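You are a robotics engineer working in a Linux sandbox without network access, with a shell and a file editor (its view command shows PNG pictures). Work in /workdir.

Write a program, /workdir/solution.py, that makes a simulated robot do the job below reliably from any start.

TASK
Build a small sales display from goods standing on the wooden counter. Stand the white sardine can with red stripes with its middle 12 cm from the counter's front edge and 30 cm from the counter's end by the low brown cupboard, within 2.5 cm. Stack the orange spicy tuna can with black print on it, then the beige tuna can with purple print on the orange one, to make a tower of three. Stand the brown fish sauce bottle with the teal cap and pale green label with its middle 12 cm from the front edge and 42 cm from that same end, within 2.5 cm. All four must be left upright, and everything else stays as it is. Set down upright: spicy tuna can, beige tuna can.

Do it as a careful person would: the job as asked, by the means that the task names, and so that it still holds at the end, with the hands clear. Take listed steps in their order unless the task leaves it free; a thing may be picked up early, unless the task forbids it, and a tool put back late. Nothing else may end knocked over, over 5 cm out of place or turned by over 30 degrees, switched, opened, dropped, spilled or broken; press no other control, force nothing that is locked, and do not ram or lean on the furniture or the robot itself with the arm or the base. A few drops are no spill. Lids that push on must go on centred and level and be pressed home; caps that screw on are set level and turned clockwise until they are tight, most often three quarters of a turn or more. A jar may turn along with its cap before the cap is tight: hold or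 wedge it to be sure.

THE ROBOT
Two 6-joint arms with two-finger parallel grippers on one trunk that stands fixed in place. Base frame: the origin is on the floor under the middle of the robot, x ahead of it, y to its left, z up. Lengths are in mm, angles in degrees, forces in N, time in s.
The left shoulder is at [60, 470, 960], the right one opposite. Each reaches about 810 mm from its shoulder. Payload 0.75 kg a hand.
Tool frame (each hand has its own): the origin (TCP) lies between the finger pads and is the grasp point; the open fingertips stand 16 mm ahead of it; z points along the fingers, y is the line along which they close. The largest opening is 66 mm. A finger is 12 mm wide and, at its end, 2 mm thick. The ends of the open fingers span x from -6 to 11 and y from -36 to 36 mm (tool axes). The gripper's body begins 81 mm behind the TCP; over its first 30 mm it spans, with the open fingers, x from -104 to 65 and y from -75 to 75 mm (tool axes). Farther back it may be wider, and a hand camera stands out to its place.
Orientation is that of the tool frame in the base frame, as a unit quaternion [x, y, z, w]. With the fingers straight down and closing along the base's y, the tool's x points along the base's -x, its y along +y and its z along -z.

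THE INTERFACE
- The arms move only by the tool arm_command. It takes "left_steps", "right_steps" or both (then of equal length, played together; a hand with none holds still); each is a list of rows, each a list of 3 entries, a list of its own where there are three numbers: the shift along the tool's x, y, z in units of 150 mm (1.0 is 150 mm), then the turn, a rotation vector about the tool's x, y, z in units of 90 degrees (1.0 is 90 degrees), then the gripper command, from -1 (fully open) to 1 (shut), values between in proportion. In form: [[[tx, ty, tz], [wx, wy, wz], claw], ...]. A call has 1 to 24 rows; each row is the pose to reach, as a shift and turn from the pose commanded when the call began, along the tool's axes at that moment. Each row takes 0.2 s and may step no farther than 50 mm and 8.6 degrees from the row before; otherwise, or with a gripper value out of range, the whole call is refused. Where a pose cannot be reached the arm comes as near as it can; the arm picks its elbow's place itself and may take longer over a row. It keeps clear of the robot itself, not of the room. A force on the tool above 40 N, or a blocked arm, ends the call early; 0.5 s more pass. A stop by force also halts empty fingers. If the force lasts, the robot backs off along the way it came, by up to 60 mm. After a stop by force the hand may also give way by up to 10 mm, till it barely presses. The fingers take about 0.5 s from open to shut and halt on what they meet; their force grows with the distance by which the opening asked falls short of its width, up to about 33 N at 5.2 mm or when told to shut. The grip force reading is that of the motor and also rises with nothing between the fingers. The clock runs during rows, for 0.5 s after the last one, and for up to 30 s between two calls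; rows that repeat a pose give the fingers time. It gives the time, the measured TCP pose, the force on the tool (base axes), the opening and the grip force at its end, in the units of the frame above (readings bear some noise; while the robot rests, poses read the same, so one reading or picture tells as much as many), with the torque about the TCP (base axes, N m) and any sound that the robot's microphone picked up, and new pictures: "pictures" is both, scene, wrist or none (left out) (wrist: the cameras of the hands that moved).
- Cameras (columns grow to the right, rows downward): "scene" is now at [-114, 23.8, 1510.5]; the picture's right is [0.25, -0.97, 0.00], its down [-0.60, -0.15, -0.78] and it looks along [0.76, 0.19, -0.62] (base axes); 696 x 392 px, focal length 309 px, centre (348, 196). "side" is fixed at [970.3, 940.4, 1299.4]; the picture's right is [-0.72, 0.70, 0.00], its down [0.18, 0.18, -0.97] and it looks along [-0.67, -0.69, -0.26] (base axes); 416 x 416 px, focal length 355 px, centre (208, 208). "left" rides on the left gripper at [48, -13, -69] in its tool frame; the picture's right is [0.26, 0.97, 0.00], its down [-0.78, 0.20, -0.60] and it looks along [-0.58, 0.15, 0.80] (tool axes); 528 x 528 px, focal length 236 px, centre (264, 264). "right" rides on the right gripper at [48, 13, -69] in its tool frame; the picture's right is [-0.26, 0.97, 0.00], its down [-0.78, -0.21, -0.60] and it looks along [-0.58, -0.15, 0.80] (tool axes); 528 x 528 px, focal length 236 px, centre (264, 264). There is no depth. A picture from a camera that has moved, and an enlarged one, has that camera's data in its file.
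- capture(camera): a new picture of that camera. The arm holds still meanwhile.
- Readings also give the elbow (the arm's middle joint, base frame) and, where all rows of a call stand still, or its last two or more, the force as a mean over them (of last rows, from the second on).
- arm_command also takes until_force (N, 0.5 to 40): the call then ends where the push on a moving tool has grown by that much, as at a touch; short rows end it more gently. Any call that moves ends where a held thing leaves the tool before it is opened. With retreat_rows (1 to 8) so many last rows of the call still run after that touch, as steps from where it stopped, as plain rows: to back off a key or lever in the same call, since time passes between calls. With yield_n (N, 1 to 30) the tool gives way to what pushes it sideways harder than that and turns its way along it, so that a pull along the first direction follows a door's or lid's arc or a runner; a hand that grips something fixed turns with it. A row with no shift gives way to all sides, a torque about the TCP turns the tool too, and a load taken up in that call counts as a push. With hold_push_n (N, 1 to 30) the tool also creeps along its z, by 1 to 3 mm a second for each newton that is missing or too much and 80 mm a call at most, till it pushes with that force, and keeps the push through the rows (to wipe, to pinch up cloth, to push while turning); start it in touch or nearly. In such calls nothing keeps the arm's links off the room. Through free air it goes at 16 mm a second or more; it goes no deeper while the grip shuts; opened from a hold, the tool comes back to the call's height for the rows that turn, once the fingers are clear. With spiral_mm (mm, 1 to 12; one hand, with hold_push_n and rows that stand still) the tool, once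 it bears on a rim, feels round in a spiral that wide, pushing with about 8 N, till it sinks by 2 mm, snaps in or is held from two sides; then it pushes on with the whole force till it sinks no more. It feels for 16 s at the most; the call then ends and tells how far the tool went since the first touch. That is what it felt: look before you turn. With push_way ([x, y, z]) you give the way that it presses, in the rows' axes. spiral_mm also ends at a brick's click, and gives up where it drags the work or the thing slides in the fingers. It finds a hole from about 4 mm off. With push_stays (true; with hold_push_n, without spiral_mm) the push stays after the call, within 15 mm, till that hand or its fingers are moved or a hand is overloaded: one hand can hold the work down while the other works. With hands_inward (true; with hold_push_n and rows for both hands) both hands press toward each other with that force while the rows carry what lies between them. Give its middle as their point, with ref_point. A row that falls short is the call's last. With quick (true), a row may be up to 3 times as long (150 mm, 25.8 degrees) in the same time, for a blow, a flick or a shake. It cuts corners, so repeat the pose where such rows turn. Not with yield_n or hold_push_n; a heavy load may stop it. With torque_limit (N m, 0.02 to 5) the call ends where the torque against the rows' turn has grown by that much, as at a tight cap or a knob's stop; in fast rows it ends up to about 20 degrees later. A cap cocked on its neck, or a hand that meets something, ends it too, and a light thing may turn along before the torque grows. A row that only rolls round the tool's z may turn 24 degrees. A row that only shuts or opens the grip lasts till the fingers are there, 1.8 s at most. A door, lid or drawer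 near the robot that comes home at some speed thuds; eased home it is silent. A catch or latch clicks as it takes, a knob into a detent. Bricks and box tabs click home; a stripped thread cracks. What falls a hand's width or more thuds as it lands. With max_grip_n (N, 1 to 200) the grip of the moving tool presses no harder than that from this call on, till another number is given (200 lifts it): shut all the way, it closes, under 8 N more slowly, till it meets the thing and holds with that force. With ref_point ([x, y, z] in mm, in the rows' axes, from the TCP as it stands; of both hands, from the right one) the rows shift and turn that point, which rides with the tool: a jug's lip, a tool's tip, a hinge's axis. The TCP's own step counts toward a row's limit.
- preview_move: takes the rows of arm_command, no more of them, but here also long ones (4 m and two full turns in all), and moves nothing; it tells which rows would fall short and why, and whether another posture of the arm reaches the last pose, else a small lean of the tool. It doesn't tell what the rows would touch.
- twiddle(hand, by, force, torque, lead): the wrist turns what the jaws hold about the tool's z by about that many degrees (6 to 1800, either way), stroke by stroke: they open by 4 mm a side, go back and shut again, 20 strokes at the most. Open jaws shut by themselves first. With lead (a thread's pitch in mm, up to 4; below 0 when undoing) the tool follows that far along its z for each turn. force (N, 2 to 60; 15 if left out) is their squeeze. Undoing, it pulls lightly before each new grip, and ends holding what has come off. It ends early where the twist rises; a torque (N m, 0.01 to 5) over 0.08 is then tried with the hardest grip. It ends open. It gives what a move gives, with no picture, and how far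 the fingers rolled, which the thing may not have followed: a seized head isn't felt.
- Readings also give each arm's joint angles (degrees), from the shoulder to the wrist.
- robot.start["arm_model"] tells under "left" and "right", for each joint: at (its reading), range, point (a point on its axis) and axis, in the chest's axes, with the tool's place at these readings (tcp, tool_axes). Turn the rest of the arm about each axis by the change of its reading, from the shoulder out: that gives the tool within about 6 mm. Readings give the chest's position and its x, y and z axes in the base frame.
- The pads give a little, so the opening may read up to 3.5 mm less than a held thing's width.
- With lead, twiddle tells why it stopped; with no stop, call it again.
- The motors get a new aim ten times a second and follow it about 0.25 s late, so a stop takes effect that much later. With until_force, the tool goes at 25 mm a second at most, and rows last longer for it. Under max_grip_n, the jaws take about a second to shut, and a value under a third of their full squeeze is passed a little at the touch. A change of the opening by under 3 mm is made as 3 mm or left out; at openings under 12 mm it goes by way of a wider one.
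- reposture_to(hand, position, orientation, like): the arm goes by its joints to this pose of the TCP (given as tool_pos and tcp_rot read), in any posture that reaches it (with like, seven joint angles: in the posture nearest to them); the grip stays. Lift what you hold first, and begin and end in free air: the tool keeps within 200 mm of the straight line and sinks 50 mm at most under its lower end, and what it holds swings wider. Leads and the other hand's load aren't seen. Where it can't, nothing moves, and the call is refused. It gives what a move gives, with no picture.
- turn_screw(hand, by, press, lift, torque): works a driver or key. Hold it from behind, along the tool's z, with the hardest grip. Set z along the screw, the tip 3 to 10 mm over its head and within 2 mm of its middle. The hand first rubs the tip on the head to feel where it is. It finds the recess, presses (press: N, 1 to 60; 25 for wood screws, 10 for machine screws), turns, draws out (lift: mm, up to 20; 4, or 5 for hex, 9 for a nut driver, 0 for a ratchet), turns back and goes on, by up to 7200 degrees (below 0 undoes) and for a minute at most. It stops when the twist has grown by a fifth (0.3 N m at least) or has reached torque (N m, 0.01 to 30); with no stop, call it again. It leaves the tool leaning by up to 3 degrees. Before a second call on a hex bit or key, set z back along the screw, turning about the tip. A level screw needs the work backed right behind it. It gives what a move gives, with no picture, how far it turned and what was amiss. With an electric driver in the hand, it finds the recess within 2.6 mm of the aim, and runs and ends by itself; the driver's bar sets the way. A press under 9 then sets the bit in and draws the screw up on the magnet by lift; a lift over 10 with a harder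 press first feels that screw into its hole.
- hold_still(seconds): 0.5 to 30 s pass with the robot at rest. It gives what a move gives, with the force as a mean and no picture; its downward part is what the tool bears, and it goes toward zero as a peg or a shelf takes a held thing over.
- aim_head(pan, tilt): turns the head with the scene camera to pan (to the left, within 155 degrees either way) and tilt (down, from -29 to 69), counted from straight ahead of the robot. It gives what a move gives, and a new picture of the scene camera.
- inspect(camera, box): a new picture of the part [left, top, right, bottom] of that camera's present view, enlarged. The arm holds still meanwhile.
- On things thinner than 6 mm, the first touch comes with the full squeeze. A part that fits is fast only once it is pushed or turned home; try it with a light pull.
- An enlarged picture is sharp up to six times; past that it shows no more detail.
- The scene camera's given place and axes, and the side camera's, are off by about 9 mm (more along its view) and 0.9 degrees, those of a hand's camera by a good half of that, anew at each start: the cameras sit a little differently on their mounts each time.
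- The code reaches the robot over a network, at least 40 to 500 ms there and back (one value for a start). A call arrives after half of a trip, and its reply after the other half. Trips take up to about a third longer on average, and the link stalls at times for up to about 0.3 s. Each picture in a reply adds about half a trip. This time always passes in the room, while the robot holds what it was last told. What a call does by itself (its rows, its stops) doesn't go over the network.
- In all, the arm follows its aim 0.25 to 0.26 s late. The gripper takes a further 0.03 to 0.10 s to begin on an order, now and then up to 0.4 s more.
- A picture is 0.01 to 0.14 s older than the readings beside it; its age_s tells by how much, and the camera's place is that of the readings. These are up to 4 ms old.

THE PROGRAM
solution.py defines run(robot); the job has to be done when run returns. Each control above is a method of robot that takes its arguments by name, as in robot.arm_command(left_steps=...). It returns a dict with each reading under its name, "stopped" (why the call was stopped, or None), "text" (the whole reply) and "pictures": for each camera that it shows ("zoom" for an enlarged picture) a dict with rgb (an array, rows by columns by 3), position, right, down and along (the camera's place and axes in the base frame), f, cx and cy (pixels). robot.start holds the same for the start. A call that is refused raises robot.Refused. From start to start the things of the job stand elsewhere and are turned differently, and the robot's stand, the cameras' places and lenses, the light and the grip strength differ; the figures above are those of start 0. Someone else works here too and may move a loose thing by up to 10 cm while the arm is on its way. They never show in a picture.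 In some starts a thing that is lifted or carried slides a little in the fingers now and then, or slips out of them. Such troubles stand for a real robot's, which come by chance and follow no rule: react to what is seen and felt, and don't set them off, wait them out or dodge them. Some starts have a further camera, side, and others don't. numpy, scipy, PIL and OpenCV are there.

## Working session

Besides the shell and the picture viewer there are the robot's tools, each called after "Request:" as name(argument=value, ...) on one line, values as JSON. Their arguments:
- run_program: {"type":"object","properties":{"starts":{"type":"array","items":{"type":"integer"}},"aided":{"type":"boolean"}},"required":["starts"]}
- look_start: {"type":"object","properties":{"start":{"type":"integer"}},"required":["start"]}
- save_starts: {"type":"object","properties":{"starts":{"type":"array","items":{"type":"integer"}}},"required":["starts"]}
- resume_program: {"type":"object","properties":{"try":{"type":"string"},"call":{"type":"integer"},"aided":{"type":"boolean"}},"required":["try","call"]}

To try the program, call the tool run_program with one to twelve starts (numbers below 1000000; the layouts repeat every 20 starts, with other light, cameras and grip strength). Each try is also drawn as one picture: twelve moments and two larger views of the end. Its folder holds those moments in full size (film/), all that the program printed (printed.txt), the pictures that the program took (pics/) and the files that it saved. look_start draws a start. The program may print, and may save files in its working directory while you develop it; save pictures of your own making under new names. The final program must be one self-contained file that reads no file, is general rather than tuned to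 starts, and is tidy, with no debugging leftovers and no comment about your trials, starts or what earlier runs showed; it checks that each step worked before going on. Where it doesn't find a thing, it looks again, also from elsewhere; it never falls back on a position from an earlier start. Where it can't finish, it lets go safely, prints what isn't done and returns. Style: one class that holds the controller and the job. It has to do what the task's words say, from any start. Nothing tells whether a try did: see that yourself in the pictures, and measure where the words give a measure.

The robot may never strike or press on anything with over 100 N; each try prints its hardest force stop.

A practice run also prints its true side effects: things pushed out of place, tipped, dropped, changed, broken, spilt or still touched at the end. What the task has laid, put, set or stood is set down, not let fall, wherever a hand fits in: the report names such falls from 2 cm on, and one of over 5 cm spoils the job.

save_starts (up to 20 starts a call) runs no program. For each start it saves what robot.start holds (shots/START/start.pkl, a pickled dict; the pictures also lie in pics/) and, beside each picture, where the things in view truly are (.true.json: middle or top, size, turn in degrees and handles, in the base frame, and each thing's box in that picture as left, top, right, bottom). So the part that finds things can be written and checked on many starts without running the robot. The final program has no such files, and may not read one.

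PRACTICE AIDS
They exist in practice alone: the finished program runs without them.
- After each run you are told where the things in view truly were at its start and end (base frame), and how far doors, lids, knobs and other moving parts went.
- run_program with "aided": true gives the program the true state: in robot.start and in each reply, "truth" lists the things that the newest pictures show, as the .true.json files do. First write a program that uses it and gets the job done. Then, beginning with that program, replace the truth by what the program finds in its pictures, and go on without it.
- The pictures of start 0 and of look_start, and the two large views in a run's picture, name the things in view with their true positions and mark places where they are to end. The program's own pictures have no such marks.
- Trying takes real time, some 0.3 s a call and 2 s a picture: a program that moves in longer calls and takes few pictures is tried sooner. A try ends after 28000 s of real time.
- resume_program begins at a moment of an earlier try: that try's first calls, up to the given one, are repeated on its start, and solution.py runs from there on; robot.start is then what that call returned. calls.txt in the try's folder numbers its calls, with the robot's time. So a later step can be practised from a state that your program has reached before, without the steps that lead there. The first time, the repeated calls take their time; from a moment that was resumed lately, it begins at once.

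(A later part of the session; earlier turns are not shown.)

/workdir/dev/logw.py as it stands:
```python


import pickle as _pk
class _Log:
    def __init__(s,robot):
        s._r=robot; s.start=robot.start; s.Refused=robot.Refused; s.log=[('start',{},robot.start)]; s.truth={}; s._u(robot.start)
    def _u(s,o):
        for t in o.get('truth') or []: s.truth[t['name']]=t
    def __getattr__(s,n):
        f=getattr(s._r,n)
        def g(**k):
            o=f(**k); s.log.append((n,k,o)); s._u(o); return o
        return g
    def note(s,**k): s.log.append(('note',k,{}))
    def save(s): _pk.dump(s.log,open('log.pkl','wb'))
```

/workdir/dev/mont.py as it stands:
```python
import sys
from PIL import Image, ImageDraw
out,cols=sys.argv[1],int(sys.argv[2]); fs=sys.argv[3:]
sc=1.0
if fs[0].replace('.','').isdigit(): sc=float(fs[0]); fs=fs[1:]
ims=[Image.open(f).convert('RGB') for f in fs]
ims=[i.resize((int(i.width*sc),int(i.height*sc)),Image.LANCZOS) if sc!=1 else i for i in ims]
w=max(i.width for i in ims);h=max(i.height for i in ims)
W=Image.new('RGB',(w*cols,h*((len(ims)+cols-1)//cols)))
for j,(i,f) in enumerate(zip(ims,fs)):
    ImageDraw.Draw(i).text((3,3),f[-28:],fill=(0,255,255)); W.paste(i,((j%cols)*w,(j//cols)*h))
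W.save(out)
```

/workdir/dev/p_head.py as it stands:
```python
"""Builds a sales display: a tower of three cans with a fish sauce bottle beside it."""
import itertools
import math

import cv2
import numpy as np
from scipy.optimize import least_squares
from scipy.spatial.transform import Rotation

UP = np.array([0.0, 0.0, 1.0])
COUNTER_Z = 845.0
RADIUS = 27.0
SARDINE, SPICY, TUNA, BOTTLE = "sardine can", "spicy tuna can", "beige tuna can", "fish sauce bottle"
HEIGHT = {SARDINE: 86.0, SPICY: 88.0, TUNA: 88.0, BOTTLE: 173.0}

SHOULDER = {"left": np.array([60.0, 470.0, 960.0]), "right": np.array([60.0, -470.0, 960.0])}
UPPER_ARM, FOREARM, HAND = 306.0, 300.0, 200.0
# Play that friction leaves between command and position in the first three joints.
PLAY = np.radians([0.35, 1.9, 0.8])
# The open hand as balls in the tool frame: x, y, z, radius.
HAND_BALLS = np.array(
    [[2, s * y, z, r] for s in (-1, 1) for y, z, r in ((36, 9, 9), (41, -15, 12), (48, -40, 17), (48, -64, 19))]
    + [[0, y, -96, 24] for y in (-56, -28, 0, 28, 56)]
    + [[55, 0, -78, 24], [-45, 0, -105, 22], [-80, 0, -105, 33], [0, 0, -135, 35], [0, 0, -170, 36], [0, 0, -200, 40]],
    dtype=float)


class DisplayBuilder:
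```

Request:
run_program(starts=[1,13], aided=true)

```text
start 1: the program ran to its end; ended at 109 s after 62 calls; force stops 0; side effects: none; picture: runs/005_start1/film.png
truly, at the start (base frame, mm): sardine can middle [485.0, 122.0, 888.0], turned 88.0 degrees; counter front top [455.0, -319.0, 845.0], turned -90.0 degrees; spicy tuna can middle [376.0, 153.0, 889.0], turned 99.0 degrees; tuna can middle [505.0, -152.0, 889.0], turned 170.0 degrees; fish sauce bottle middle [405.0, -221.0, 930.0], turned -128.0 degrees; fish sauce cap middle [405.0, -221.0, 1011.0], turned -128.0 degrees; refill bottle cap middle [650.0, -225.0, 1033.0], turned -90.0 degrees; credit slip pad middle [655.0, 120.0, 849.0], turned -93.0 degrees; coin middle [625.0, -10.0, 846.0], turned -90.0 degrees; empty refill bottle middle [650.0, -225.0, 942.0], turned -90.0 degrees
truly, at the end (base frame, mm): sardine can middle [485.0, 122.0, 888.0], turned 88.0 degrees; counter front top [455.0, -319.0, 845.0], turned -90.0 degrees; spicy tuna can middle [376.0, 153.0, 889.0], turned 99.0 degrees; tuna can middle [473.0, -86.0, 889.0], turned 169.0 degrees; fish sauce bottle middle [405.0, -221.0, 930.0], turned -128.0 degrees; fish sauce cap middle [405.0, -221.0, 1011.0], turned -128.0 degrees; refill bottle cap middle [650.0, -225.0, 1033.0], turned -90.0 degrees; empty refill bottle middle [650.0, -225.0, 942.0], turned -90.0 degrees
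truly, parts that move: top counter drawer slides from 0 (shut) to 475 (open) mm: 0 at the start, 0 to 0 on the way, 0 at the end; ink pad lid turns from 0 (shut) to 180 (open) degrees: 180 at the start, 180 to 180 on the way, 180 at the end; second counter drawer slides from 0 (shut) to 475 (open) mm: 0 at the start, 0 to 0 on the way, 0 at the end; kitchen scale tare button slides from 0 (shut) to 2 (open) mm: -0 at the start, -0 to -0 on the way, -0 at the end
park None [-1.2  3.6  2.2] [17.1, -34.2, 0.0, 109.0, 0.8, 48.0, -0.5]
park None [-0.7 -3.6  1.3] [16.9, -34.4, 0.0, 109.5, 1.3, 47.3, -1.0]
sardine can left cost 12.5 pitch 55 swing -75
   130 None [-1.3  0.2 -1.6] 0 [-1.3  0.2 -1.6] [19.3, 40.4, 0.0, 37.9, 35.7, 103.1, -86.9]
   85 None [-0.3 -0.3  1.1] 0 [-0.3 -0.3  1.1] [22.1, 38.0, 0.0, 54.6, 34.9, 89.2, -93.7]
   60 None [0.5 0.4 2.4] 0 [0.5 0.4 2.4] [23.6, 38.2, 0.0, 58.1, 34.9, 85.1, -94.6]
spicy tuna can left cost 0.0 pitch 55 swing 0
   130 None [-3.1  2.3  6.7] 1 [-0.5 -0.3 -1.5] [45.3, -18.0, 0.0, 118.0, -0.2, 45.4, 0.6]
   85 None [ 0.4  0.3 -0.1] 0 [ 0.4  0.3 -0.1] [45.1, -9.3, 0.0, 122.8, -0.2, 31.9, 0.3]
   60 None [-0.4  0.9 -2.9] 0 [-0.4  0.9 -2.9] [44.9, -4.7, 0.0, 123.3, 0.4, 26.7, -0.7]
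beige tuna can right cost 20.6 pitch 40 swing -75
   130 None [ -0.3  -3.6 -13.5] 3 [-0.  -0.2  1.6] [62.4, 41.0, 0.0, 47.6, -49.9, 100.6, 96.7]
   85 None [ 0.2 -1.2 -2.6] 0 [ 0.2 -1.2 -2.6] [58.7, 40.3, 0.0, 60.8, -49.2, 89.2, 103.4]
   60 None [ 2.4 -0.7  5.6] 5 [ 0.4 -0.5  5.3] [57.2, 40.0, 0.0, 64.5, -52.0, 85.5, 106.4]
fish sauce bottle right cost 4.0 pitch 30 swing 0
   130 None [ 0.5 -1.  -4.3] 1 [-1.1 -0.7  0.7] [35.3, -38.5, 0.0, 150.6, 6.8, 7.6, -7.3]
   85 None [-0.3 -1.7 -4.5] 4 [-0.5 -0.4 -1.7] [35.8, -20.5, 0.0, 150.8, -0.9, -9.7, 0.5]
   60 None [-0.2  1.3 -0.5] 0 [-0.2  1.3 -0.5] [36.0, -13.2, 0.0, 148.2, 0.1, -14.7, 0.1]

start 13: the program ran to its end; ended at 88 s after 55 calls; force stops 0; side effects: none; picture: runs/005_start13/film.png
truly, at the start (base frame, mm): sardine can middle [567.0, 251.0, 888.0], turned -104.0 degrees; counter front top [505.0, -269.0, 845.0], turned -90.0 degrees; spicy tuna can middle [466.0, 244.0, 889.0], turned 139.0 degrees; tuna can middle [543.0, -91.0, 889.0], turned 147.0 degrees; fish sauce bottle middle [582.0, -197.0, 930.0], turned -56.0 degrees; fish sauce cap middle [582.0, -197.0, 1011.0], turned -56.0 degrees; refill bottle cap middle [700.0, -175.0, 1033.0], turned -90.0 degrees
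truly, at the end (base frame, mm): sardine can middle [567.0, 251.0, 888.0], turned -104.0 degrees; counter front top [505.0, -269.0, 845.0], turned -90.0 degrees; spicy tuna can middle [466.0, 244.0, 889.0], turned 139.0 degrees; tuna can middle [543.0, -91.0, 889.0], turned 147.0 degrees; fish sauce bottle middle [582.0, -197.0, 930.0], turned -56.0 degrees; fish sauce cap middle [582.0, -197.0, 1011.0], turned -56.0 degrees; refill bottle cap middle [700.0, -175.0, 1033.0], turned -90.0 degrees; empty refill bottle middle [700.0, -175.0, 942.0], turned -90.0 degrees; rice scoop middle [770.0, -290.0, 866.0], turned 2.0 degrees; credit slip middle [700.0, -78.0, 846.0], its own corners [[635.0, -114.0, 845.0], [762.0, -118.0, 845.0], [765.0, -42.0, 845.0], [638.0, -38.0, 845.0]], 100% lying open; kitchen scale tare button middle [669.0, -505.0, 864.0], slid to -0.0 (shut 0.0, open 2.0); kitchen scale middle [755.0, -450.0, 854.0], turned -90.0 degrees; coin middle [675.0, 40.0, 846.0], turned -90.0 degrees; coin middle [730.0, 0.0, 846.0], turned -40.0 degrees; funnel middle [860.0, -130.0, 907.0], turned -70.0 degrees
truly, parts that move: ink pad lid turns from 0 (shut) to 180 (open) degrees: 180 at the start, 180 to 180 on the way, 180 at the end; top counter drawer slides from 0 (shut) to 475 (open) mm: 0 at the start, 0 to 0 on the way, 0 at the end; cash box key turns from 0 (shut) to 90 (open) degrees: 0 at the start, 0 to 0 on the way, 0 at the end; second counter drawer slides from 0 (shut) to 475 (open) mm: 0 at the start, 0 to 0 on the way, 0 at the end; kitchen scale tare button slides from 0 (shut) to 2 (open) mm: -0 at the start, -0 to -0 on the way, -0 at the end
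park None [ 1.1 -4.2 -4.4] [19.6, -33.3, 0.0, 109.3, -2.1, 47.6, 1.2]
park None [-1.  -4.4  2.2] [16.4, -34.3, 0.0, 109.1, 2.2, 47.9, -1.7]
sardine can left cost 17.8 pitch 55 swing -75
   130 None [  2.4  -0.7 -11.1] 1 [-0.5  0.8 -0.5] [3.4, 42.4, 0.0, 34.0, 36.0, 104.8, -86.2]
   85 None [-2.1 -1.9  0.4] 1 [-0.1 -1.   0.3] [6.3, 38.4, 0.0, 54.1, 35.0, 88.8, -93.2]
   60 None [-2.3 -1.5  4.7] 2 [ 0.9 -0.   0.2] [7.7, 39.4, 0.0, 56.5, 34.9, 85.6, -94.0]
spicy tuna can left cost 0.0 pitch 55 swing 0
   130 None [-2.5 -0.4  0.5] 2 [-1.1 -0.2 -0.2] [29.0, -15.1, 0.0, 115.4, 0.4, 44.7, -0.3]
   85 None [-0.   0.2 -0.4] 0 [-0.   0.2 -0.4] [29.1, -6.1, 0.0, 119.5, 0.1, 32.2, -0.1]
   60 None [ 0.2 -0.  -1.4] 0 [ 0.2 -0.  -1.4] [29.2, -1.6, 0.0, 119.4, -0.5, 27.5, 0.5]
beige tuna can right cost 5.0 pitch 40 swing -30
   130 None [ 1.1  0.5 -6.1] 3 [-0.4 -0.1  2.7] [55.9, 13.1, 0.0, 92.8, -50.1, 47.8, 74.0]
   85 None [1.1 0.1 5.8] 1 [1.1 0.4 2.6] [52.4, 21.3, 0.0, 92.4, -55.7, 40.3, 80.3]
   60 None [-0.3  0.1 -1.3] 0 [-0.3  0.1 -1.3] [50.8, 25.4, 0.0, 90.0, -56.3, 38.5, 80.3]
fish sauce bottle right cost 1.5 pitch 25 swing 0
   130 None [ 1.2 -2.1  3.6] 1 [ 0.6 -0.6 -0. ] [27.4, -3.3, 0.0, 127.4, -1.0, -9.1, 0.7]
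   85 None [-0.4  0.  -1.6] 0 [-0.4  0.  -1.6] [27.7, 9.6, 0.0, 122.5, 0.9, -16.6, -0.9]
   60 None [ 0.2  1.2 -0.5] 0 [ 0.2  1.2 -0.5] [27.7, 14.7, 0.0, 117.9, 0.3, -17.5, -0.3]
```

```bash
cd /workdir; cat runs/005_start1/printed.txt | cut -c1-200
```

```text
park None [-1.2  3.6  2.2] [17.1, -34.2, 0.0, 109.0, 0.8, 48.0, -0.5]
park None [-0.7 -3.6  1.3] [16.9, -34.4, 0.0, 109.5, 1.3, 47.3, -1.0]
sardine can left cost 12.5 pitch 55 swing -75
   130 None [-1.3  0.2 -1.6] 0 [-1.3  0.2 -1.6] [19.3, 40.4, 0.0, 37.9, 35.7, 103.1, -86.9]
   85 None [-0.3 -0.3  1.1] 0 [-0.3 -0.3  1.1] [22.1, 38.0, 0.0, 54.6, 34.9, 89.2, -93.7]
   60 None [0.5 0.4 2.4] 0 [0.5 0.4 2.4] [23.6, 38.2, 0.0, 58.1, 34.9, 85.1, -94.6]
spicy tuna can left cost 0.0 pitch 55 swing 0
   130 None [-3.1  2.3  6.7] 1 [-0.5 -0.3 -1.5] [45.3, -18.0, 0.0, 118.0, -0.2, 45.4, 0.6]
   85 None [ 0.4  0.3 -0.1] 0 [ 0.4  0.3 -0.1] [45.1, -9.3, 0.0, 122.8, -0.2, 31.9, 0.3]
   60 None [-0.4  0.9 -2.9] 0 [-0.4  0.9 -2.9] [44.9, -4.7, 0.0, 123.3, 0.4, 26.7, -0.7]
beige tuna can right cost 20.6 pitch 40 swing -75
   130 None [ -0.3  -3.6 -13.5] 3 [-0.  -0.2  1.6] [62.4, 41.0, 0.0, 47.6, -49.9, 100.6, 96.7]
   85 None [ 0.2 -1.2 -2.6] 0 [ 0.2 -1.2 -2.6] [58.7, 40.3, 0.0, 60.8, -49.2, 89.2, 103.4]
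   60 None [ 2.4 -0.7  5.6] 5 [ 0.4 -0.5  5.3] [57.2, 40.0, 0.0, 64.5, -52.0, 85.5, 106.4]
fish sauce bottle right cost 4.0 pitch 30 swing 0
   130 None [ 0.5 -1.  -4.3] 1 [-1.1 -0.7  0.7] [35.3, -38.5, 0.0, 150.6, 6.8, 7.6, -7.3]
   85 None [-0.3 -1.7 -4.5] 4 [-0.5 -0.4 -1.7] [35.8, -20.5, 0.0, 150.8, -0.9, -9.7, 0.5]
   60 None [-0.2  1.3 -0.5] 0 [-0.2  1.3 -0.5] [36.0, -13.2, 0.0, 148.2, 0.1, -14.7, 0.1]
```

```bash
cd /workdir; cat >> dev/logw.py <<'E'
_out=open('out.txt','a',buffering=1)
import builtins as _b
def print(*a,**k): _b.print(*a,**k,file=_out)
E
cat dev/p_head.py dev/p_motion.py dev/p_plan.py dev/x_collect.py dev/logw.py > solution.py
```

```text
(no output)
```

Request:
run_program(starts=[2,3,5,6,7,9,11,12,14,17], aided=true)

```text
start 2: the program ran to its end; ended at 103 s after 64 calls; force stops 0; side effects: none; picture: runs/006_start2/film.png
truly, at the start (base frame, mm): sardine can middle [487.0, 185.0, 888.0], turned -138.0 degrees; counter front top [405.0, -269.0, 845.0], turned -90.0 degrees; spicy tuna can middle [364.0, 214.0, 889.0], turned 63.0 degrees; tuna can middle [460.0, -140.0, 889.0], turned 118.0 degrees; fish sauce bottle middle [352.0, -163.0, 930.0], turned 7.0 degrees; fish sauce cap middle [352.0, -163.0, 1011.0], turned 7.0 degrees; refill bottle cap middle [600.0, -175.0, 1033.0], turned -90.0 degrees; empty refill bottle middle [600.0, -175.0, 942.0], turned -90.0 degrees; credit slip pad middle [605.0, 170.0, 849.0], turned -93.0 degrees; coin middle [575.0, 40.0, 846.0], turned -90.0 degrees; credit slip middle [600.0, -78.0, 846.0], its own corners [[535.0, -114.0, 845.0], [662.0, -118.0, 845.0], [665.0, -42.0, 845.0], [538.0, -38.0, 845.0]], 100% lying open; calculator middle [630.0, 320.0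, 855.0], turned -86.0 degrees; coin middle [630.0, 0.0, 846.0], turned -40.0 degrees; top counter drawer middle [539.0, 138.0, 731.0], slid to 0.0 (shut 0.0, open 475.0)
truly, at the end (base frame, mm): sardine can middle [487.0, 185.0, 888.0], turned -138.0 degrees; counter front top [405.0, -269.0, 845.0], turned -90.0 degrees; spicy tuna can middle [364.0, 214.0, 889.0], turned 63.0 degrees; tuna can middle [460.0, -140.0, 889.0], turned 118.0 degrees; fish sauce bottle middle [352.0, -163.0, 930.0], turned 7.0 degrees; fish sauce cap middle [352.0, -163.0, 1011.0], turned 7.0 degrees; refill bottle cap middle [600.0, -175.0, 1033.0], turned -90.0 degrees; empty refill bottle middle [600.0, -175.0, 942.0], turned -90.0 degrees; kitchen scale tare button middle [569.0, -505.0, 864.0], slid to -0.0 (shut 0.0, open 2.0); soy sauce cap middle [580.0, -715.0, 1033.0], turned -160.0 degrees; calculator middle [630.0, 320.0, 855.0], turned -86.0 degrees; kitchen scale middle [655.0, -450.0, 854.0], turned -90.0 degrees
truly, parts that move: top counter drawer slides from 0 (shut) to 475 (open) mm: 0 at the start, 0 to 0 on the way, 0 at the end; kitchen scale tare button slides from 0 (shut) to 2 (open) mm: -0 at the start, -0 to -0 on the way, -0 at the end; ink pad lid turns from 0 (shut) to 180 (open) degrees: 180 at the start, 180 to 180 on the way, 180 at the end

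start 3: the program ran to its end; ended at 96 s after 61 calls; force stops 0; side effects: none; picture: runs/006_start3/film.png
truly, at the start (base frame, mm): sardine can middle [488.0, 136.0, 888.0], turned 133.0 degrees; counter front top [455.0, -369.0, 845.0], turned -90.0 degrees; spicy tuna can middle [374.0, 175.0, 889.0], turned -122.0 degrees; tuna can middle [466.0, -126.0, 889.0], turned 131.0 degrees; fish sauce bottle middle [542.0, -255.0, 930.0], turned -173.0 degrees; fish sauce cap middle [542.0, -255.0, 1011.0], turned -173.0 degrees; refill bottle cap middle [650.0, -275.0, 1033.0], turned -90.0 degrees; coin middle [625.0, -60.0, 846.0], turned -90.0 degrees
truly, at the end (base frame, mm): sardine can middle [488.0, 136.0, 888.0], turned 133.0 degrees; counter front top [455.0, -369.0, 845.0], turned -90.0 degrees; spicy tuna can middle [415.0, 138.0, 889.0], turned -125.0 degrees; tuna can middle [466.0, -126.0, 889.0], turned 131.0 degrees; fish sauce bottle middle [542.0, -255.0, 930.0], turned -173.0 degrees; fish sauce cap middle [542.0, -255.0, 1011.0], turned -173.0 degrees; refill bottle cap middle [650.0, -275.0, 1033.0], turned -90.0 degrees; empty refill bottle middle [650.0, -275.0, 942.0], turned -90.0 degrees
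truly, parts that move: ink pad lid turns from 0 (shut) to 180 (open) degrees: 180 at the start, 180 to 180 on the way, 180 at the end; top counter drawer slides from 0 (shut) to 475 (open) mm: 0 at the start, 0 to 0 on the way, 0 at the end; kitchen scale tare button slides from 0 (shut) to 2 (open) mm: -0 at the start, -0 to -0 on the way, -0 at the end

start 5: the program ran to its end; ended at 81 s after 54 calls; force stops 0; side effects: none; picture: runs/006_start5/film.png
truly, at the start (base frame, mm): sardine can middle [497.0, 197.0, 888.0], turned -53.0 degrees; counter front top [405.0, -319.0, 845.0], turned -90.0 degrees; spicy tuna can middle [371.0, 207.0, 889.0], turned 79.0 degrees; tuna can middle [476.0, -104.0, 889.0], turned 35.0 degrees; fish sauce bottle middle [336.0, -257.0, 930.0], turned -53.0 degrees; fish sauce cap middle [336.0, -257.0, 1011.0], turned -53.0 degrees; refill bottle cap middle [600.0, -225.0, 1033.0], turned -90.0 degrees; empty refill bottle middle [600.0, -225.0, 942.0], turned -90.0 degrees; coin middle [575.0, -10.0, 846.0], turned -90.0 degrees; credit slip middle [600.0, -128.0, 846.0], its own corners [[535.0, -164.0, 845.0], [662.0, -168.0, 845.0], [665.0, -92.0, 845.0], [538.0, -88.0, 845.0]], 100% lying open; credit slip pad middle [605.0, 120.0, 849.0], turned -93.0 degrees; coin middle [630.0, -50.0, 846.0], turned -40.0 degrees
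truly, at the end (base frame, mm): sardine can middle [497.0, 197.0, 888.0], turned -53.0 degrees; counter front top [405.0, -319.0, 845.0], turned -90.0 degrees; spicy tuna can middle [371.0, 207.0, 889.0], turned 79.0 degrees; tuna can middle [476.0, -104.0, 889.0], turned 35.0 degrees; fish sauce bottle middle [336.0, -257.0, 930.0], turned -53.0 degrees; fish sauce cap middle [336.0, -257.0, 1011.0], turned -53.0 degrees; refill bottle cap middle [600.0, -225.0, 1033.0], turned -90.0 degrees; empty refill bottle middle [600.0, -225.0, 942.0], turned -90.0 degrees; kitchen scale tare button middle [569.0, -555.0, 864.0], slid to -0.0 (shut 0.0, open 2.0); rice scoop middle [670.0, -340.0, 866.0], turned 2.0 degrees
truly, parts that move: kitchen scale tare button slides from 0 (shut) to 2 (open) mm: -0 at the start, -0 to -0 on the way, -0 at the end; ink pad lid turns from 0 (shut) to 180 (open) degrees: 180 at the start, 180 to 180 on the way, 180 at the end; top counter drawer slides from 0 (shut) to 475 (open) mm: 0 at the start, 0 to 0 on the way, 0 at the end; second counter drawer slides from 0 (shut) to 475 (open) mm: 0 at the start, 0 to 0 on the way, 0 at the end

start 6: the program ran to its end; ended at 88 s after 54 calls; force stops 0; side effects: none; picture: runs/006_start6/film.png
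truly, at the start (base frame, mm): sardine can middle [471.0, 231.0, 888.0], turned 40.0 degrees; counter front top [405.0, -319.0, 845.0], turned -90.0 degrees; spicy tuna can middle [361.0, 192.0, 889.0], turned 6.0 degrees; tuna can middle [447.0, -141.0, 889.0], turned 84.0 degrees; fish sauce bottle middle [462.0, -242.0, 930.0], turned 42.0 degrees; fish sauce cap middle [462.0, -242.0, 1011.0], turned 42.0 degrees; refill bottle cap middle [600.0, -225.0, 1033.0], turned -90.0 degrees; coin middle [575.0, -10.0, 846.0], turned -90.0 degrees; credit slip pad middle [605.0, 120.0, 849.0], turned -93.0 degrees; empty refill bottle middle [600.0, -225.0, 942.0], turned -90.0 degrees; credit slip middle [600.0, -128.0, 846.0], its own corners [[535.0, -164.0, 845.0], [662.0, -168.0, 845.0], [665.0, -92.0, 845.0], [538.0, -88.0, 845.0]], 100% lying open; calculator middle [630.0, 270.0, 855.0], turned -86.0 degrees; coin middle [630.0, -50.0, 846.0], turned -40.0 degrees; top counter drawer middle [539.0, 88.0, 731.0], slid to 0.0 (shut 0.0, open 475.0)
truly, at the end (base frame, mm): sardine can middle [471.0, 231.0, 888.0], turned 40.0 degrees; counter front top [405.0, -319.0, 845.0], turned -90.0 degrees; spicy tuna can middle [422.0, 167.0, 889.0], turned 9.0 degrees; tuna can middle [447.0, -141.0, 889.0], turned 84.0 degrees; fish sauce bottle middle [462.0, -242.0, 930.0], turned 42.0 degrees; fish sauce cap middle [462.0, -242.0, 1011.0], turned 42.0 degrees; refill bottle cap middle [600.0, -225.0, 1033.0], turned -90.0 degrees; empty refill bottle middle [600.0, -225.0, 942.0], turned -90.0 degrees; kitchen scale tare button middle [569.0, -555.0, 864.0], slid to -0.0 (shut 0.0, open 2.0); calculator middle [630.0, 270.0, 855.0], turned -86.0 degrees;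 rice scoop middle [670.0, -340.0, 866.0], turned 2.0 degrees
truly, parts that move: top counter drawer slides from 0 (shut) to 475 (open) mm: 0 at the start, 0 to 0 on the way, 0 at the end; kitchen scale tare button slides from 0 (shut) to 2 (open) mm: -0 at the start, -0 to -0 on the way, -0 at the end; ink pad lid turns from 0 (shut) to 180 (open) degrees: 180 at the start, 180 to 180 on the way, 180 at the end; second counter drawer slides from 0 (shut) to 475 (open) mm: 0 at the start, 0 to 0 on the way, 0 at the end

start 7: the program ran to its end; ended at 72 s after 52 calls; force stops 0; side effects: none; picture: runs/006_start7/film.png
truly, at the start (base frame, mm): sardine can middle [506.0, 207.0, 888.0], turned 0.0 degrees; counter front top [455.0, -269.0, 845.0], turned -90.0 degrees; spicy tuna can middle [383.0, 208.0, 889.0], turned 54.0 degrees; tuna can middle [503.0, -219.0, 889.0], turned -87.0 degrees; fish sauce bottle middle [410.0, -149.0, 930.0], turned 14.0 degrees; fish sauce cap middle [410.0, -149.0, 1011.0], turned 14.0 degrees; refill bottle cap middle [650.0, -175.0, 1033.0], turned -90.0 degrees; empty refill bottle middle [650.0, -175.0, 942.0], turned -90.0 degrees; coin middle [625.0, 40.0, 846.0], turned -90.0 degrees; credit slip pad middle [655.0, 170.0, 849.0], turned -93.0 degrees; credit slip middle [650.0, -78.0, 846.0], its own corners [[585.0, -114.0, 845.0], [712.0, -118.0, 845.0], [715.0, -42.0, 845.0], [588.0, -38.0, 845.0]], 100% lying open
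truly, at the end (base frame, mm): sardine can middle [506.0, 207.0, 888.0], turned 0.0 degrees; counter front top [455.0, -269.0, 845.0], turned -90.0 degrees; spicy tuna can middle [383.0, 208.0, 889.0], turned 54.0 degrees; tuna can middle [503.0, -219.0, 889.0], turned -87.0 degrees; fish sauce bottle middle [410.0, -149.0, 930.0], turned 14.0 degrees; fish sauce cap middle [410.0, -149.0, 1011.0], turned 14.0 degrees; refill bottle cap middle [650.0, -175.0, 1033.0], turned -90.0 degrees; empty refill bottle middle [650.0, -175.0, 942.0], turned -90.0 degrees; kitchen scale tare button middle [619.0, -505.0, 864.0], slid to -0.0 (shut 0.0, open 2.0)
truly, parts that move: kitchen scale tare button slides from 0 (shut) to 2 (open) mm: -0 at the start, -0 to -0 on the way, -0 at the end; top counter drawer slides from 0 (shut) to 475 (open) mm: 0 at the start, 0 to 0 on the way, 0 at the end; ink pad lid turns from 0 (shut) to 180 (open) degrees: 180 at the start, 180 to 180 on the way, 180 at the end; second counter drawer slides from 0 (shut) to 475 (open) mm: 0 at the start, 0 to 0 on the way, 0 at the end

start 9: the program ran to its end; ended at 90 s after 58 calls; force stops 0; side effects: none; picture: runs/006_start9/film.png
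truly, at the start (base frame, mm): sardine can middle [520.0, 165.0, 888.0], turned -114.0 degrees; counter front top [455.0, -319.0, 845.0], turned -90.0 degrees; spicy tuna can middle [405.0, 188.0, 889.0], turned -2.0 degrees; tuna can middle [510.0, -185.0, 889.0], turned 79.0 degrees; fish sauce bottle middle [413.0, -205.0, 930.0], turned -79.0 degrees; fish sauce cap middle [413.0, -205.0, 1011.0], turned -79.0 degrees; refill bottle cap middle [650.0, -225.0, 1033.0], turned -90.0 degrees; empty refill bottle middle [650.0, -225.0, 942.0], turned -90.0 degrees; credit slip pad middle [655.0, 120.0, 849.0], turned -93.0 degrees; coin middle [625.0, -10.0, 846.0], turned -90.0 degrees
truly, at the end (base frame, mm): sardine can middle [520.0, 165.0, 888.0], turned -114.0 degrees; counter front top [455.0, -319.0, 845.0], turned -90.0 degrees; spicy tuna can middle [405.0, 188.0, 889.0], turned -2.0 degrees; tuna can middle [510.0, -185.0, 889.0], turned 79.0 degrees; fish sauce bottle middle [413.0, -205.0, 930.0], turned -79.0 degrees; fish sauce cap middle [413.0, -205.0, 1011.0], turned -79.0 degrees; refill bottle cap middle [650.0, -225.0, 1033.0], turned -90.0 degrees; empty refill bottle middle [650.0, -225.0, 942.0], turned -90.0 degrees
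truly, parts that move: top counter drawer slides from 0 (shut) to 475 (open) mm: 0 at the start, 0 to 0 on the way, 0 at the end; ink pad lid turns from 0 (shut) to 180 (open) degrees: 180 at the start, 180 to 180 on the way, 180 at the end; second counter drawer slides from 0 (shut) to 475 (open) mm: 0 at the start, 0 to 0 on the way, 0 at the end; kitchen scale tare button slides from 0 (shut) to 2 (open) mm: -0 at the start, -0 to -0 on the way, -0 at the end

start 11: the program ran to its end; ended at 101 s after 57 calls; force stops 0; side effects: none; picture: runs/006_start11/film.png
truly, at the start (base frame, mm): sardine can middle [425.0, 217.0, 888.0], turned 172.0 degrees; counter front top [355.0, -319.0, 845.0], turned -90.0 degrees; spicy tuna can middle [270.0, 193.0, 889.0], turned -124.0 degrees; tuna can middle [401.0, -107.0, 889.0], turned -50.0 degrees; fish sauce bottle middle [394.0, -256.0, 930.0], turned 155.0 degrees; fish sauce cap middle [394.0, -256.0, 1011.0], turned 155.0 degrees; refill bottle cap middle [550.0, -225.0, 1033.0], turned -90.0 degrees; empty refill bottle middle [550.0, -225.0, 942.0], turned -90.0 degrees; coin middle [525.0, -10.0, 846.0], turned -90.0 degrees; credit slip pad middle [555.0, 120.0, 849.0], turned -93.0 degrees; credit slip middle [550.0, -128.0, 846.0], its own corners [[485.0, -164.0, 845.0], [612.0, -168.0, 845.0], [615.0, -92.0, 845.0], [488.0, -88.0, 845.0]], 100% lying open; calculator middle [580.0, 270.0, 855.0], turned -86.0 degrees; coin middle [580.0, -50.0, 846.0], turned -40.0 degrees; top counter drawer middle [489.0, 88.0, 731.0], slid to 0.0 (shut 0.0, open 475.0); coin middle [630.0, 5.0, 846.0], turned 10.0 degrees; rubber stamp middle [685.0, 150.0, 884.0], turned -90.0 degrees
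truly, at the end (base frame, mm): sardine can middle [425.0, 217.0, 888.0], turned 172.0 degrees; counter front top [355.0, -319.0, 845.0], turned -90.0 degrees; spicy tuna can middle [270.0, 193.0, 889.0], turned -124.0 degrees; tuna can middle [401.0, -107.0, 889.0], turned -50.0 degrees; fish sauce bottle middle [394.0, -256.0, 930.0], turned 155.0 degrees; fish sauce cap middle [394.0, -256.0, 1011.0], turned 155.0 degrees; refill bottle cap middle [550.0, -225.0, 1033.0], turned -90.0 degrees; empty refill bottle middle [550.0, -225.0, 942.0], turned -90.0 degrees; kitchen scale tare button middle [519.0, -555.0, 864.0], slid to -0.0 (shut 0.0, open 2.0); rice scoop middle [620.0, -340.0, 866.0], turned 2.0 degrees; calculator middle [580.0, 270.0, 855.0], turned -86.0 degrees; kitchen scale middle [605.0, -500.0, 854.0], turned -90.0 degrees
truly, parts that move: top counter drawer slides from 0 (shut) to 475 (open) mm: 0 at the start, 0 to 0 on the way, 0 at the end; kitchen scale tare button slides from 0 (shut) to 2 (open) mm: -0 at the start, -0 to -0 on the way, -0 at the end; ink pad lid turns from 0 (shut) to 180 (open) degrees: 180 at the start, 180 to 180 on the way, 180 at the end

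start 12: the program ran to its end; ended at 70 s after 51 calls; force stops 0; side effects: none; picture: runs/006_start12/film.png
truly, at the start (base frame, mm): sardine can middle [481.0, 258.0, 888.0], turned 111.0 degrees; counter front top [405.0, -269.0, 845.0], turned -90.0 degrees; spicy tuna can middle [333.0, 267.0, 889.0], turned 2.0 degrees; tuna can middle [457.0, -171.0, 889.0], turned 56.0 degrees; fish sauce bottle middle [350.0, -179.0, 930.0], turned -98.0 degrees; fish sauce cap middle [350.0, -179.0, 1011.0], turned -98.0 degrees; refill bottle cap middle [600.0, -175.0, 1033.0], turned -90.0 degrees; empty refill bottle middle [600.0, -175.0, 942.0], turned -90.0 degrees; credit slip pad middle [605.0, 170.0, 849.0], turned -93.0 degrees; coin middle [575.0, 40.0, 846.0], turned -90.0 degrees; calculator middle [630.0, 320.0, 855.0], turned -86.0 degrees; credit slip middle [600.0, -78.0, 846.0], its own corners [[535.0, -114.0, 845.0], [662.0, -118.0, 845.0], [665.0, -42.0, 845.0], [538.0, -38.0, 845.0]], 100% lying open; coin middle [630.0, 0.0, 846.0], turned -40.0 degrees
truly, at the end (base frame, mm): sardine can middle [481.0, 258.0, 888.0], turned 111.0 degrees; counter front top [405.0, -269.0, 845.0], turned -90.0 degrees; spicy tuna can middle [333.0, 267.0, 889.0], turned 2.0 degrees; tuna can middle [457.0, -171.0, 889.0], turned 56.0 degrees; fish sauce bottle middle [350.0, -179.0, 930.0], turned -98.0 degrees; fish sauce cap middle [350.0, -179.0, 1011.0], turned -98.0 degrees; refill bottle cap middle [600.0, -175.0, 1033.0], turned -90.0 degrees; empty refill bottle middle [600.0, -175.0, 942.0], turned -90.0 degrees; kitchen scale tare button middle [569.0, -505.0, 864.0], slid to -0.0 (shut 0.0, open 2.0); calculator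 middle [630.0, 320.0, 855.0], turned -86.0 degrees; soy sauce cap middle [580.0, -715.0, 1033.0], turned -160.0 degrees
truly, parts that move: kitchen scale tare button slides from 0 (shut) to 2 (open) mm: -0 at the start, -0 to -0 on the way, -0 at the end; top counter drawer slides from 0 (shut) to 475 (open) mm: 0 at the start, 0 to 0 on the way, 0 at the end; ink pad lid turns from 0 (shut) to 180 (open) degrees: 180 at the start, 180 to 180 on the way, 180 at the end

start 14: the program ran to its end; ended at 101 s after 53 calls; force stops 0; side effects: none; picture: runs/006_start14/film.png
truly, at the start (base frame, mm): sardine can middle [529.0, 227.0, 888.0], turned -140.0 degrees; counter front top [505.0, -269.0, 845.0], turned -90.0 degrees; spicy tuna can middle [416.0, 215.0, 889.0], turned -80.0 degrees; tuna can middle [553.0, -219.0, 889.0], turned -6.0 degrees; fish sauce bottle middle [468.0, -164.0, 930.0], turned -139.0 degrees; fish sauce cap middle [468.0, -164.0, 1011.0], turned -139.0 degrees; refill bottle cap middle [700.0, -175.0, 1033.0], turned -90.0 degrees
truly, at the end (base frame, mm): sardine can middle [529.0, 227.0, 888.0], turned -140.0 degrees; counter front top [505.0, -269.0, 845.0], turned -90.0 degrees; spicy tuna can middle [416.0, 215.0, 889.0], turned -80.0 degrees; tuna can middle [625.0, -257.0, 889.0], turned -2.0 degrees; fish sauce bottle middle [468.0, -164.0, 930.0], turned -139.0 degrees; fish sauce cap middle [468.0, -164.0, 1011.0], turned -139.0 degrees; refill bottle cap middle [700.0, -175.0, 1033.0], turned -90.0 degrees
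truly, parts that move: top counter drawer slides from 0 (shut) to 475 (open) mm: 0 at the start, 0 to 0 on the way, 0 at the end; ink pad lid turns from 0 (shut) to 180 (open) degrees: 180 at the start, 180 to 180 on the way, 180 at the end; second counter drawer slides from 0 (shut) to 475 (open) mm: 0 at the start, 0 to 0 on the way, 0 at the end; kitchen scale tare button slides from 0 (shut) to 2 (open) mm: -0 at the start, -0 to -0 on the way, -0 at the end

start 17: the program ran to its end; ended at 91 s after 56 calls; force stops 0; side effects: none; picture: runs/006_start17/film.png
truly, at the start (base frame, mm): sardine can middle [559.0, 191.0, 888.0], turned -50.0 degrees; counter front top [505.0, -369.0, 845.0], turned -90.0 degrees; spicy tuna can middle [430.0, 187.0, 889.0], turned 151.0 degrees; tuna can middle [549.0, -191.0, 889.0], turned -43.0 degrees; fish sauce bottle middle [518.0, -297.0, 930.0], turned 92.0 degrees; fish sauce cap middle [518.0, -297.0, 1011.0], turned 92.0 degrees
truly, at the end (base frame, mm): sardine can middle [559.0, 191.0, 888.0], turned -50.0 degrees; counter front top [505.0, -369.0, 845.0], turned -90.0 degrees; spicy tuna can middle [430.0, 187.0, 889.0], turned 151.0 degrees; tuna can middle [549.0, -191.0, 889.0], turned -43.0 degrees; fish sauce bottle middle [518.0, -297.0, 930.0], turned 92.0 degrees; fish sauce cap middle [518.0, -297.0, 1011.0], turned 92.0 degrees; refill bottle cap middle [700.0, -275.0, 1033.0], turned -90.0 degrees; empty refill bottle middle [700.0, -275.0, 942.0], turned -90.0 degrees
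truly, parts that move: ink pad lid turns from 0 (shut) to 180 (open) degrees: 180 at the start, 180 to 180 on the way, 180 at the end; top counter drawer slides from 0 (shut) to 475 (open) mm: 0 at the start, 0 to 0 on the way, 0 at the end; kitchen scale tare button slides from 0 (shut) to 2 (open) mm: -0 at the start, -0 to -0 on the way, -0 at the end
```

```bash
cd /workdir; cat > dev/data.py <<'E'
import pickle,glob,numpy as np,cv2
from scipy.spatial.transform import Rotation as Rot
np.set_printoptions(suppress=True,precision=1,linewidth=200)
def items(run):
    L=pickle.load(open(run+'/log.pkl','rb')); T={}; tag={}; last=None
    for i,(n,k,o) in enumerate(L):
        if n=='note': tag=k; continue
        for t in o.get('truth') or []: T[t['name']]=t
        if 'left_tool_pos' in o: last=o
        for cn,c in (o.get('pictures') or {}).items():
            yield dict(run=run,i=i,call=n,args=k,cam=cn,pic=c,T=dict(T),now=last,**(tag if n!='start' else {'tag':'start'}))
RUNS=sorted(glob.glob('/workdir/runs/00[56]_start*'),key=lambda r:int(r.split('start')[1]))
def sheet(ims,cols,out,sc=1.0):
    ims=[cv2.resize(i,None,fx=sc,fy=sc,interpolation=cv2.INTER_AREA if sc<1 else cv2.INTER_CUBIC) if sc!=1 else i for i in ims]
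    h=max(i.shape[0] for i in ims);w=max(i.shape[1] for i in ims)
    W=np.zeros((h*((len(ims)+cols-1)//cols),w*cols,3),np.uint8)
    for j,i in enumerate(ims): W[(j//cols)*h:(j//cols)*h+i.shape[0],(j%cols)*w:(j%cols)*w+i.shape[1]]=i if i.ndim==3 else i[...,None]
    cv2.imwrite(out,W[...,::-1])
E
cat > dev/e4.py <<'E'
from data import *
ims=[]
for r in RUNS:
    prev={}
    for it in items(r):
        for n in ['sardine can','spicy tuna can','tuna can','fish sauce bottle']:
            if n in it['T']:
                c=it['T'][n]['centre']
                if n in prev and c!=prev[n]: print(r[-10:],n,prev[n],c,'seen at',it.get('name'),it.get('back'))
                prev[n]=c
        if it['tag']=='hand' and it['back']==60 and int(r.split('start')[1]) in (2,7,11,13,17): ims.append(it['pic']['rgb'][:330,110:420][::-1,::-1])
print(len(ims))
sheet([ims[j*4+i] for i in range(4) for j in range(5)],5,'/workdir/pics/a.png',0.9)
E
cd dev; python3 e4.py; grep -h cost ../runs/006*/out.txt | sort | awk '{printf "%s; ", $0}' | sed 's/ can//g;s/fish sauce //g;s/ tuna//g'; grep -h "no plan" ../runs/006*/out.txt
```

```text
005_start1 tuna can [505.0, -152.0, 889.0] [473.0, -86.0, 889.0] seen at tuna can 85
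006_start3 spicy tuna can [374.0, 175.0, 889.0] [415.0, 138.0, 889.0] seen at spicy tuna can 85
006_start6 spicy tuna can [361.0, 192.0, 889.0] [420.0, 168.0, 889.0] seen at spicy tuna can 85
006_start6 spicy tuna can [420.0, 168.0, 889.0] [422.0, 167.0, 889.0] seen at spicy tuna can 60
06_start14 tuna can [553.0, -219.0, 889.0] [625.0, -257.0, 889.0] seen at tuna can 85
20
beige right cost 0.0 pitch 40 swing 0; beige right cost 10.0 pitch 40 swing -60; beige right cost 14.2 pitch 40 swing 60; beige right cost 16.0 pitch 40 swing 60; beige right cost 22.4 pitch 40 swing 75; beige right cost 5.0 pitch 40 swing -30; beige right cost 5.0 pitch 40 swing 30; beige right cost 5.9 pitch 40 swing -30; beige right cost 7.9 pitch 40 swing -45; beige right cost 8.4 pitch 40 swing 45; bottle right cost 1.5 pitch 25 swing 0; bottle right cost 1.5 pitch 25 swing 0; bottle right cost 1.5 pitch 25 swing 0; bottle right cost 1.5 pitch 25 swing 0; bottle right cost 1.5 pitch 25 swing 0; bottle right cost 1.5 pitch 25 swing 0; bottle right cost 4.0 pitch 30 swing 0; bottle right cost 6.5 pitch 25 swing 30; bottle right cost 6.5 pitch 25 swing 30; bottle right cost 6.5 pitch 25 swing 30; sardine left cost 0.0 pitch 55 swing 0; sardine left cost 11.4 pitch 55 swing -60; sardine left cost 12.5 pitch 55 swing -75; sardine left cost 12.8 pitch 70 swing -15; sardine left cost 2.5 pitch 55 swing -15; sardine left cost 5.0 pitch 60 swing -15; sardine left cost 5.0 pitch 60 swing -15; sardine left cost 7.5 pitch 55 swing -45; sardine left cost 8.5 pitch 60 swing -15; sardine left cost 9.0 pitch 55 swing -15; spicy left cost 0.0 pitch 55 swing 0; spicy left cost 0.0 pitch 55 swing 0; spicy left cost 0.0 pitch 55 swing 0; spicy left cost 0.0 pitch 55 swing 0; spicy left cost 0.0 pitch 55 swing 0; spicy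 left cost 0.0 pitch 55 swing 0; spicy left cost 0.0 pitch 55 swing 0; spicy left cost 0.0 pitch 55 swing 0; spicy left cost 0.0 pitch 55 swing 0; spicy left cost 0.0 pitch 55 swing 0; 
```

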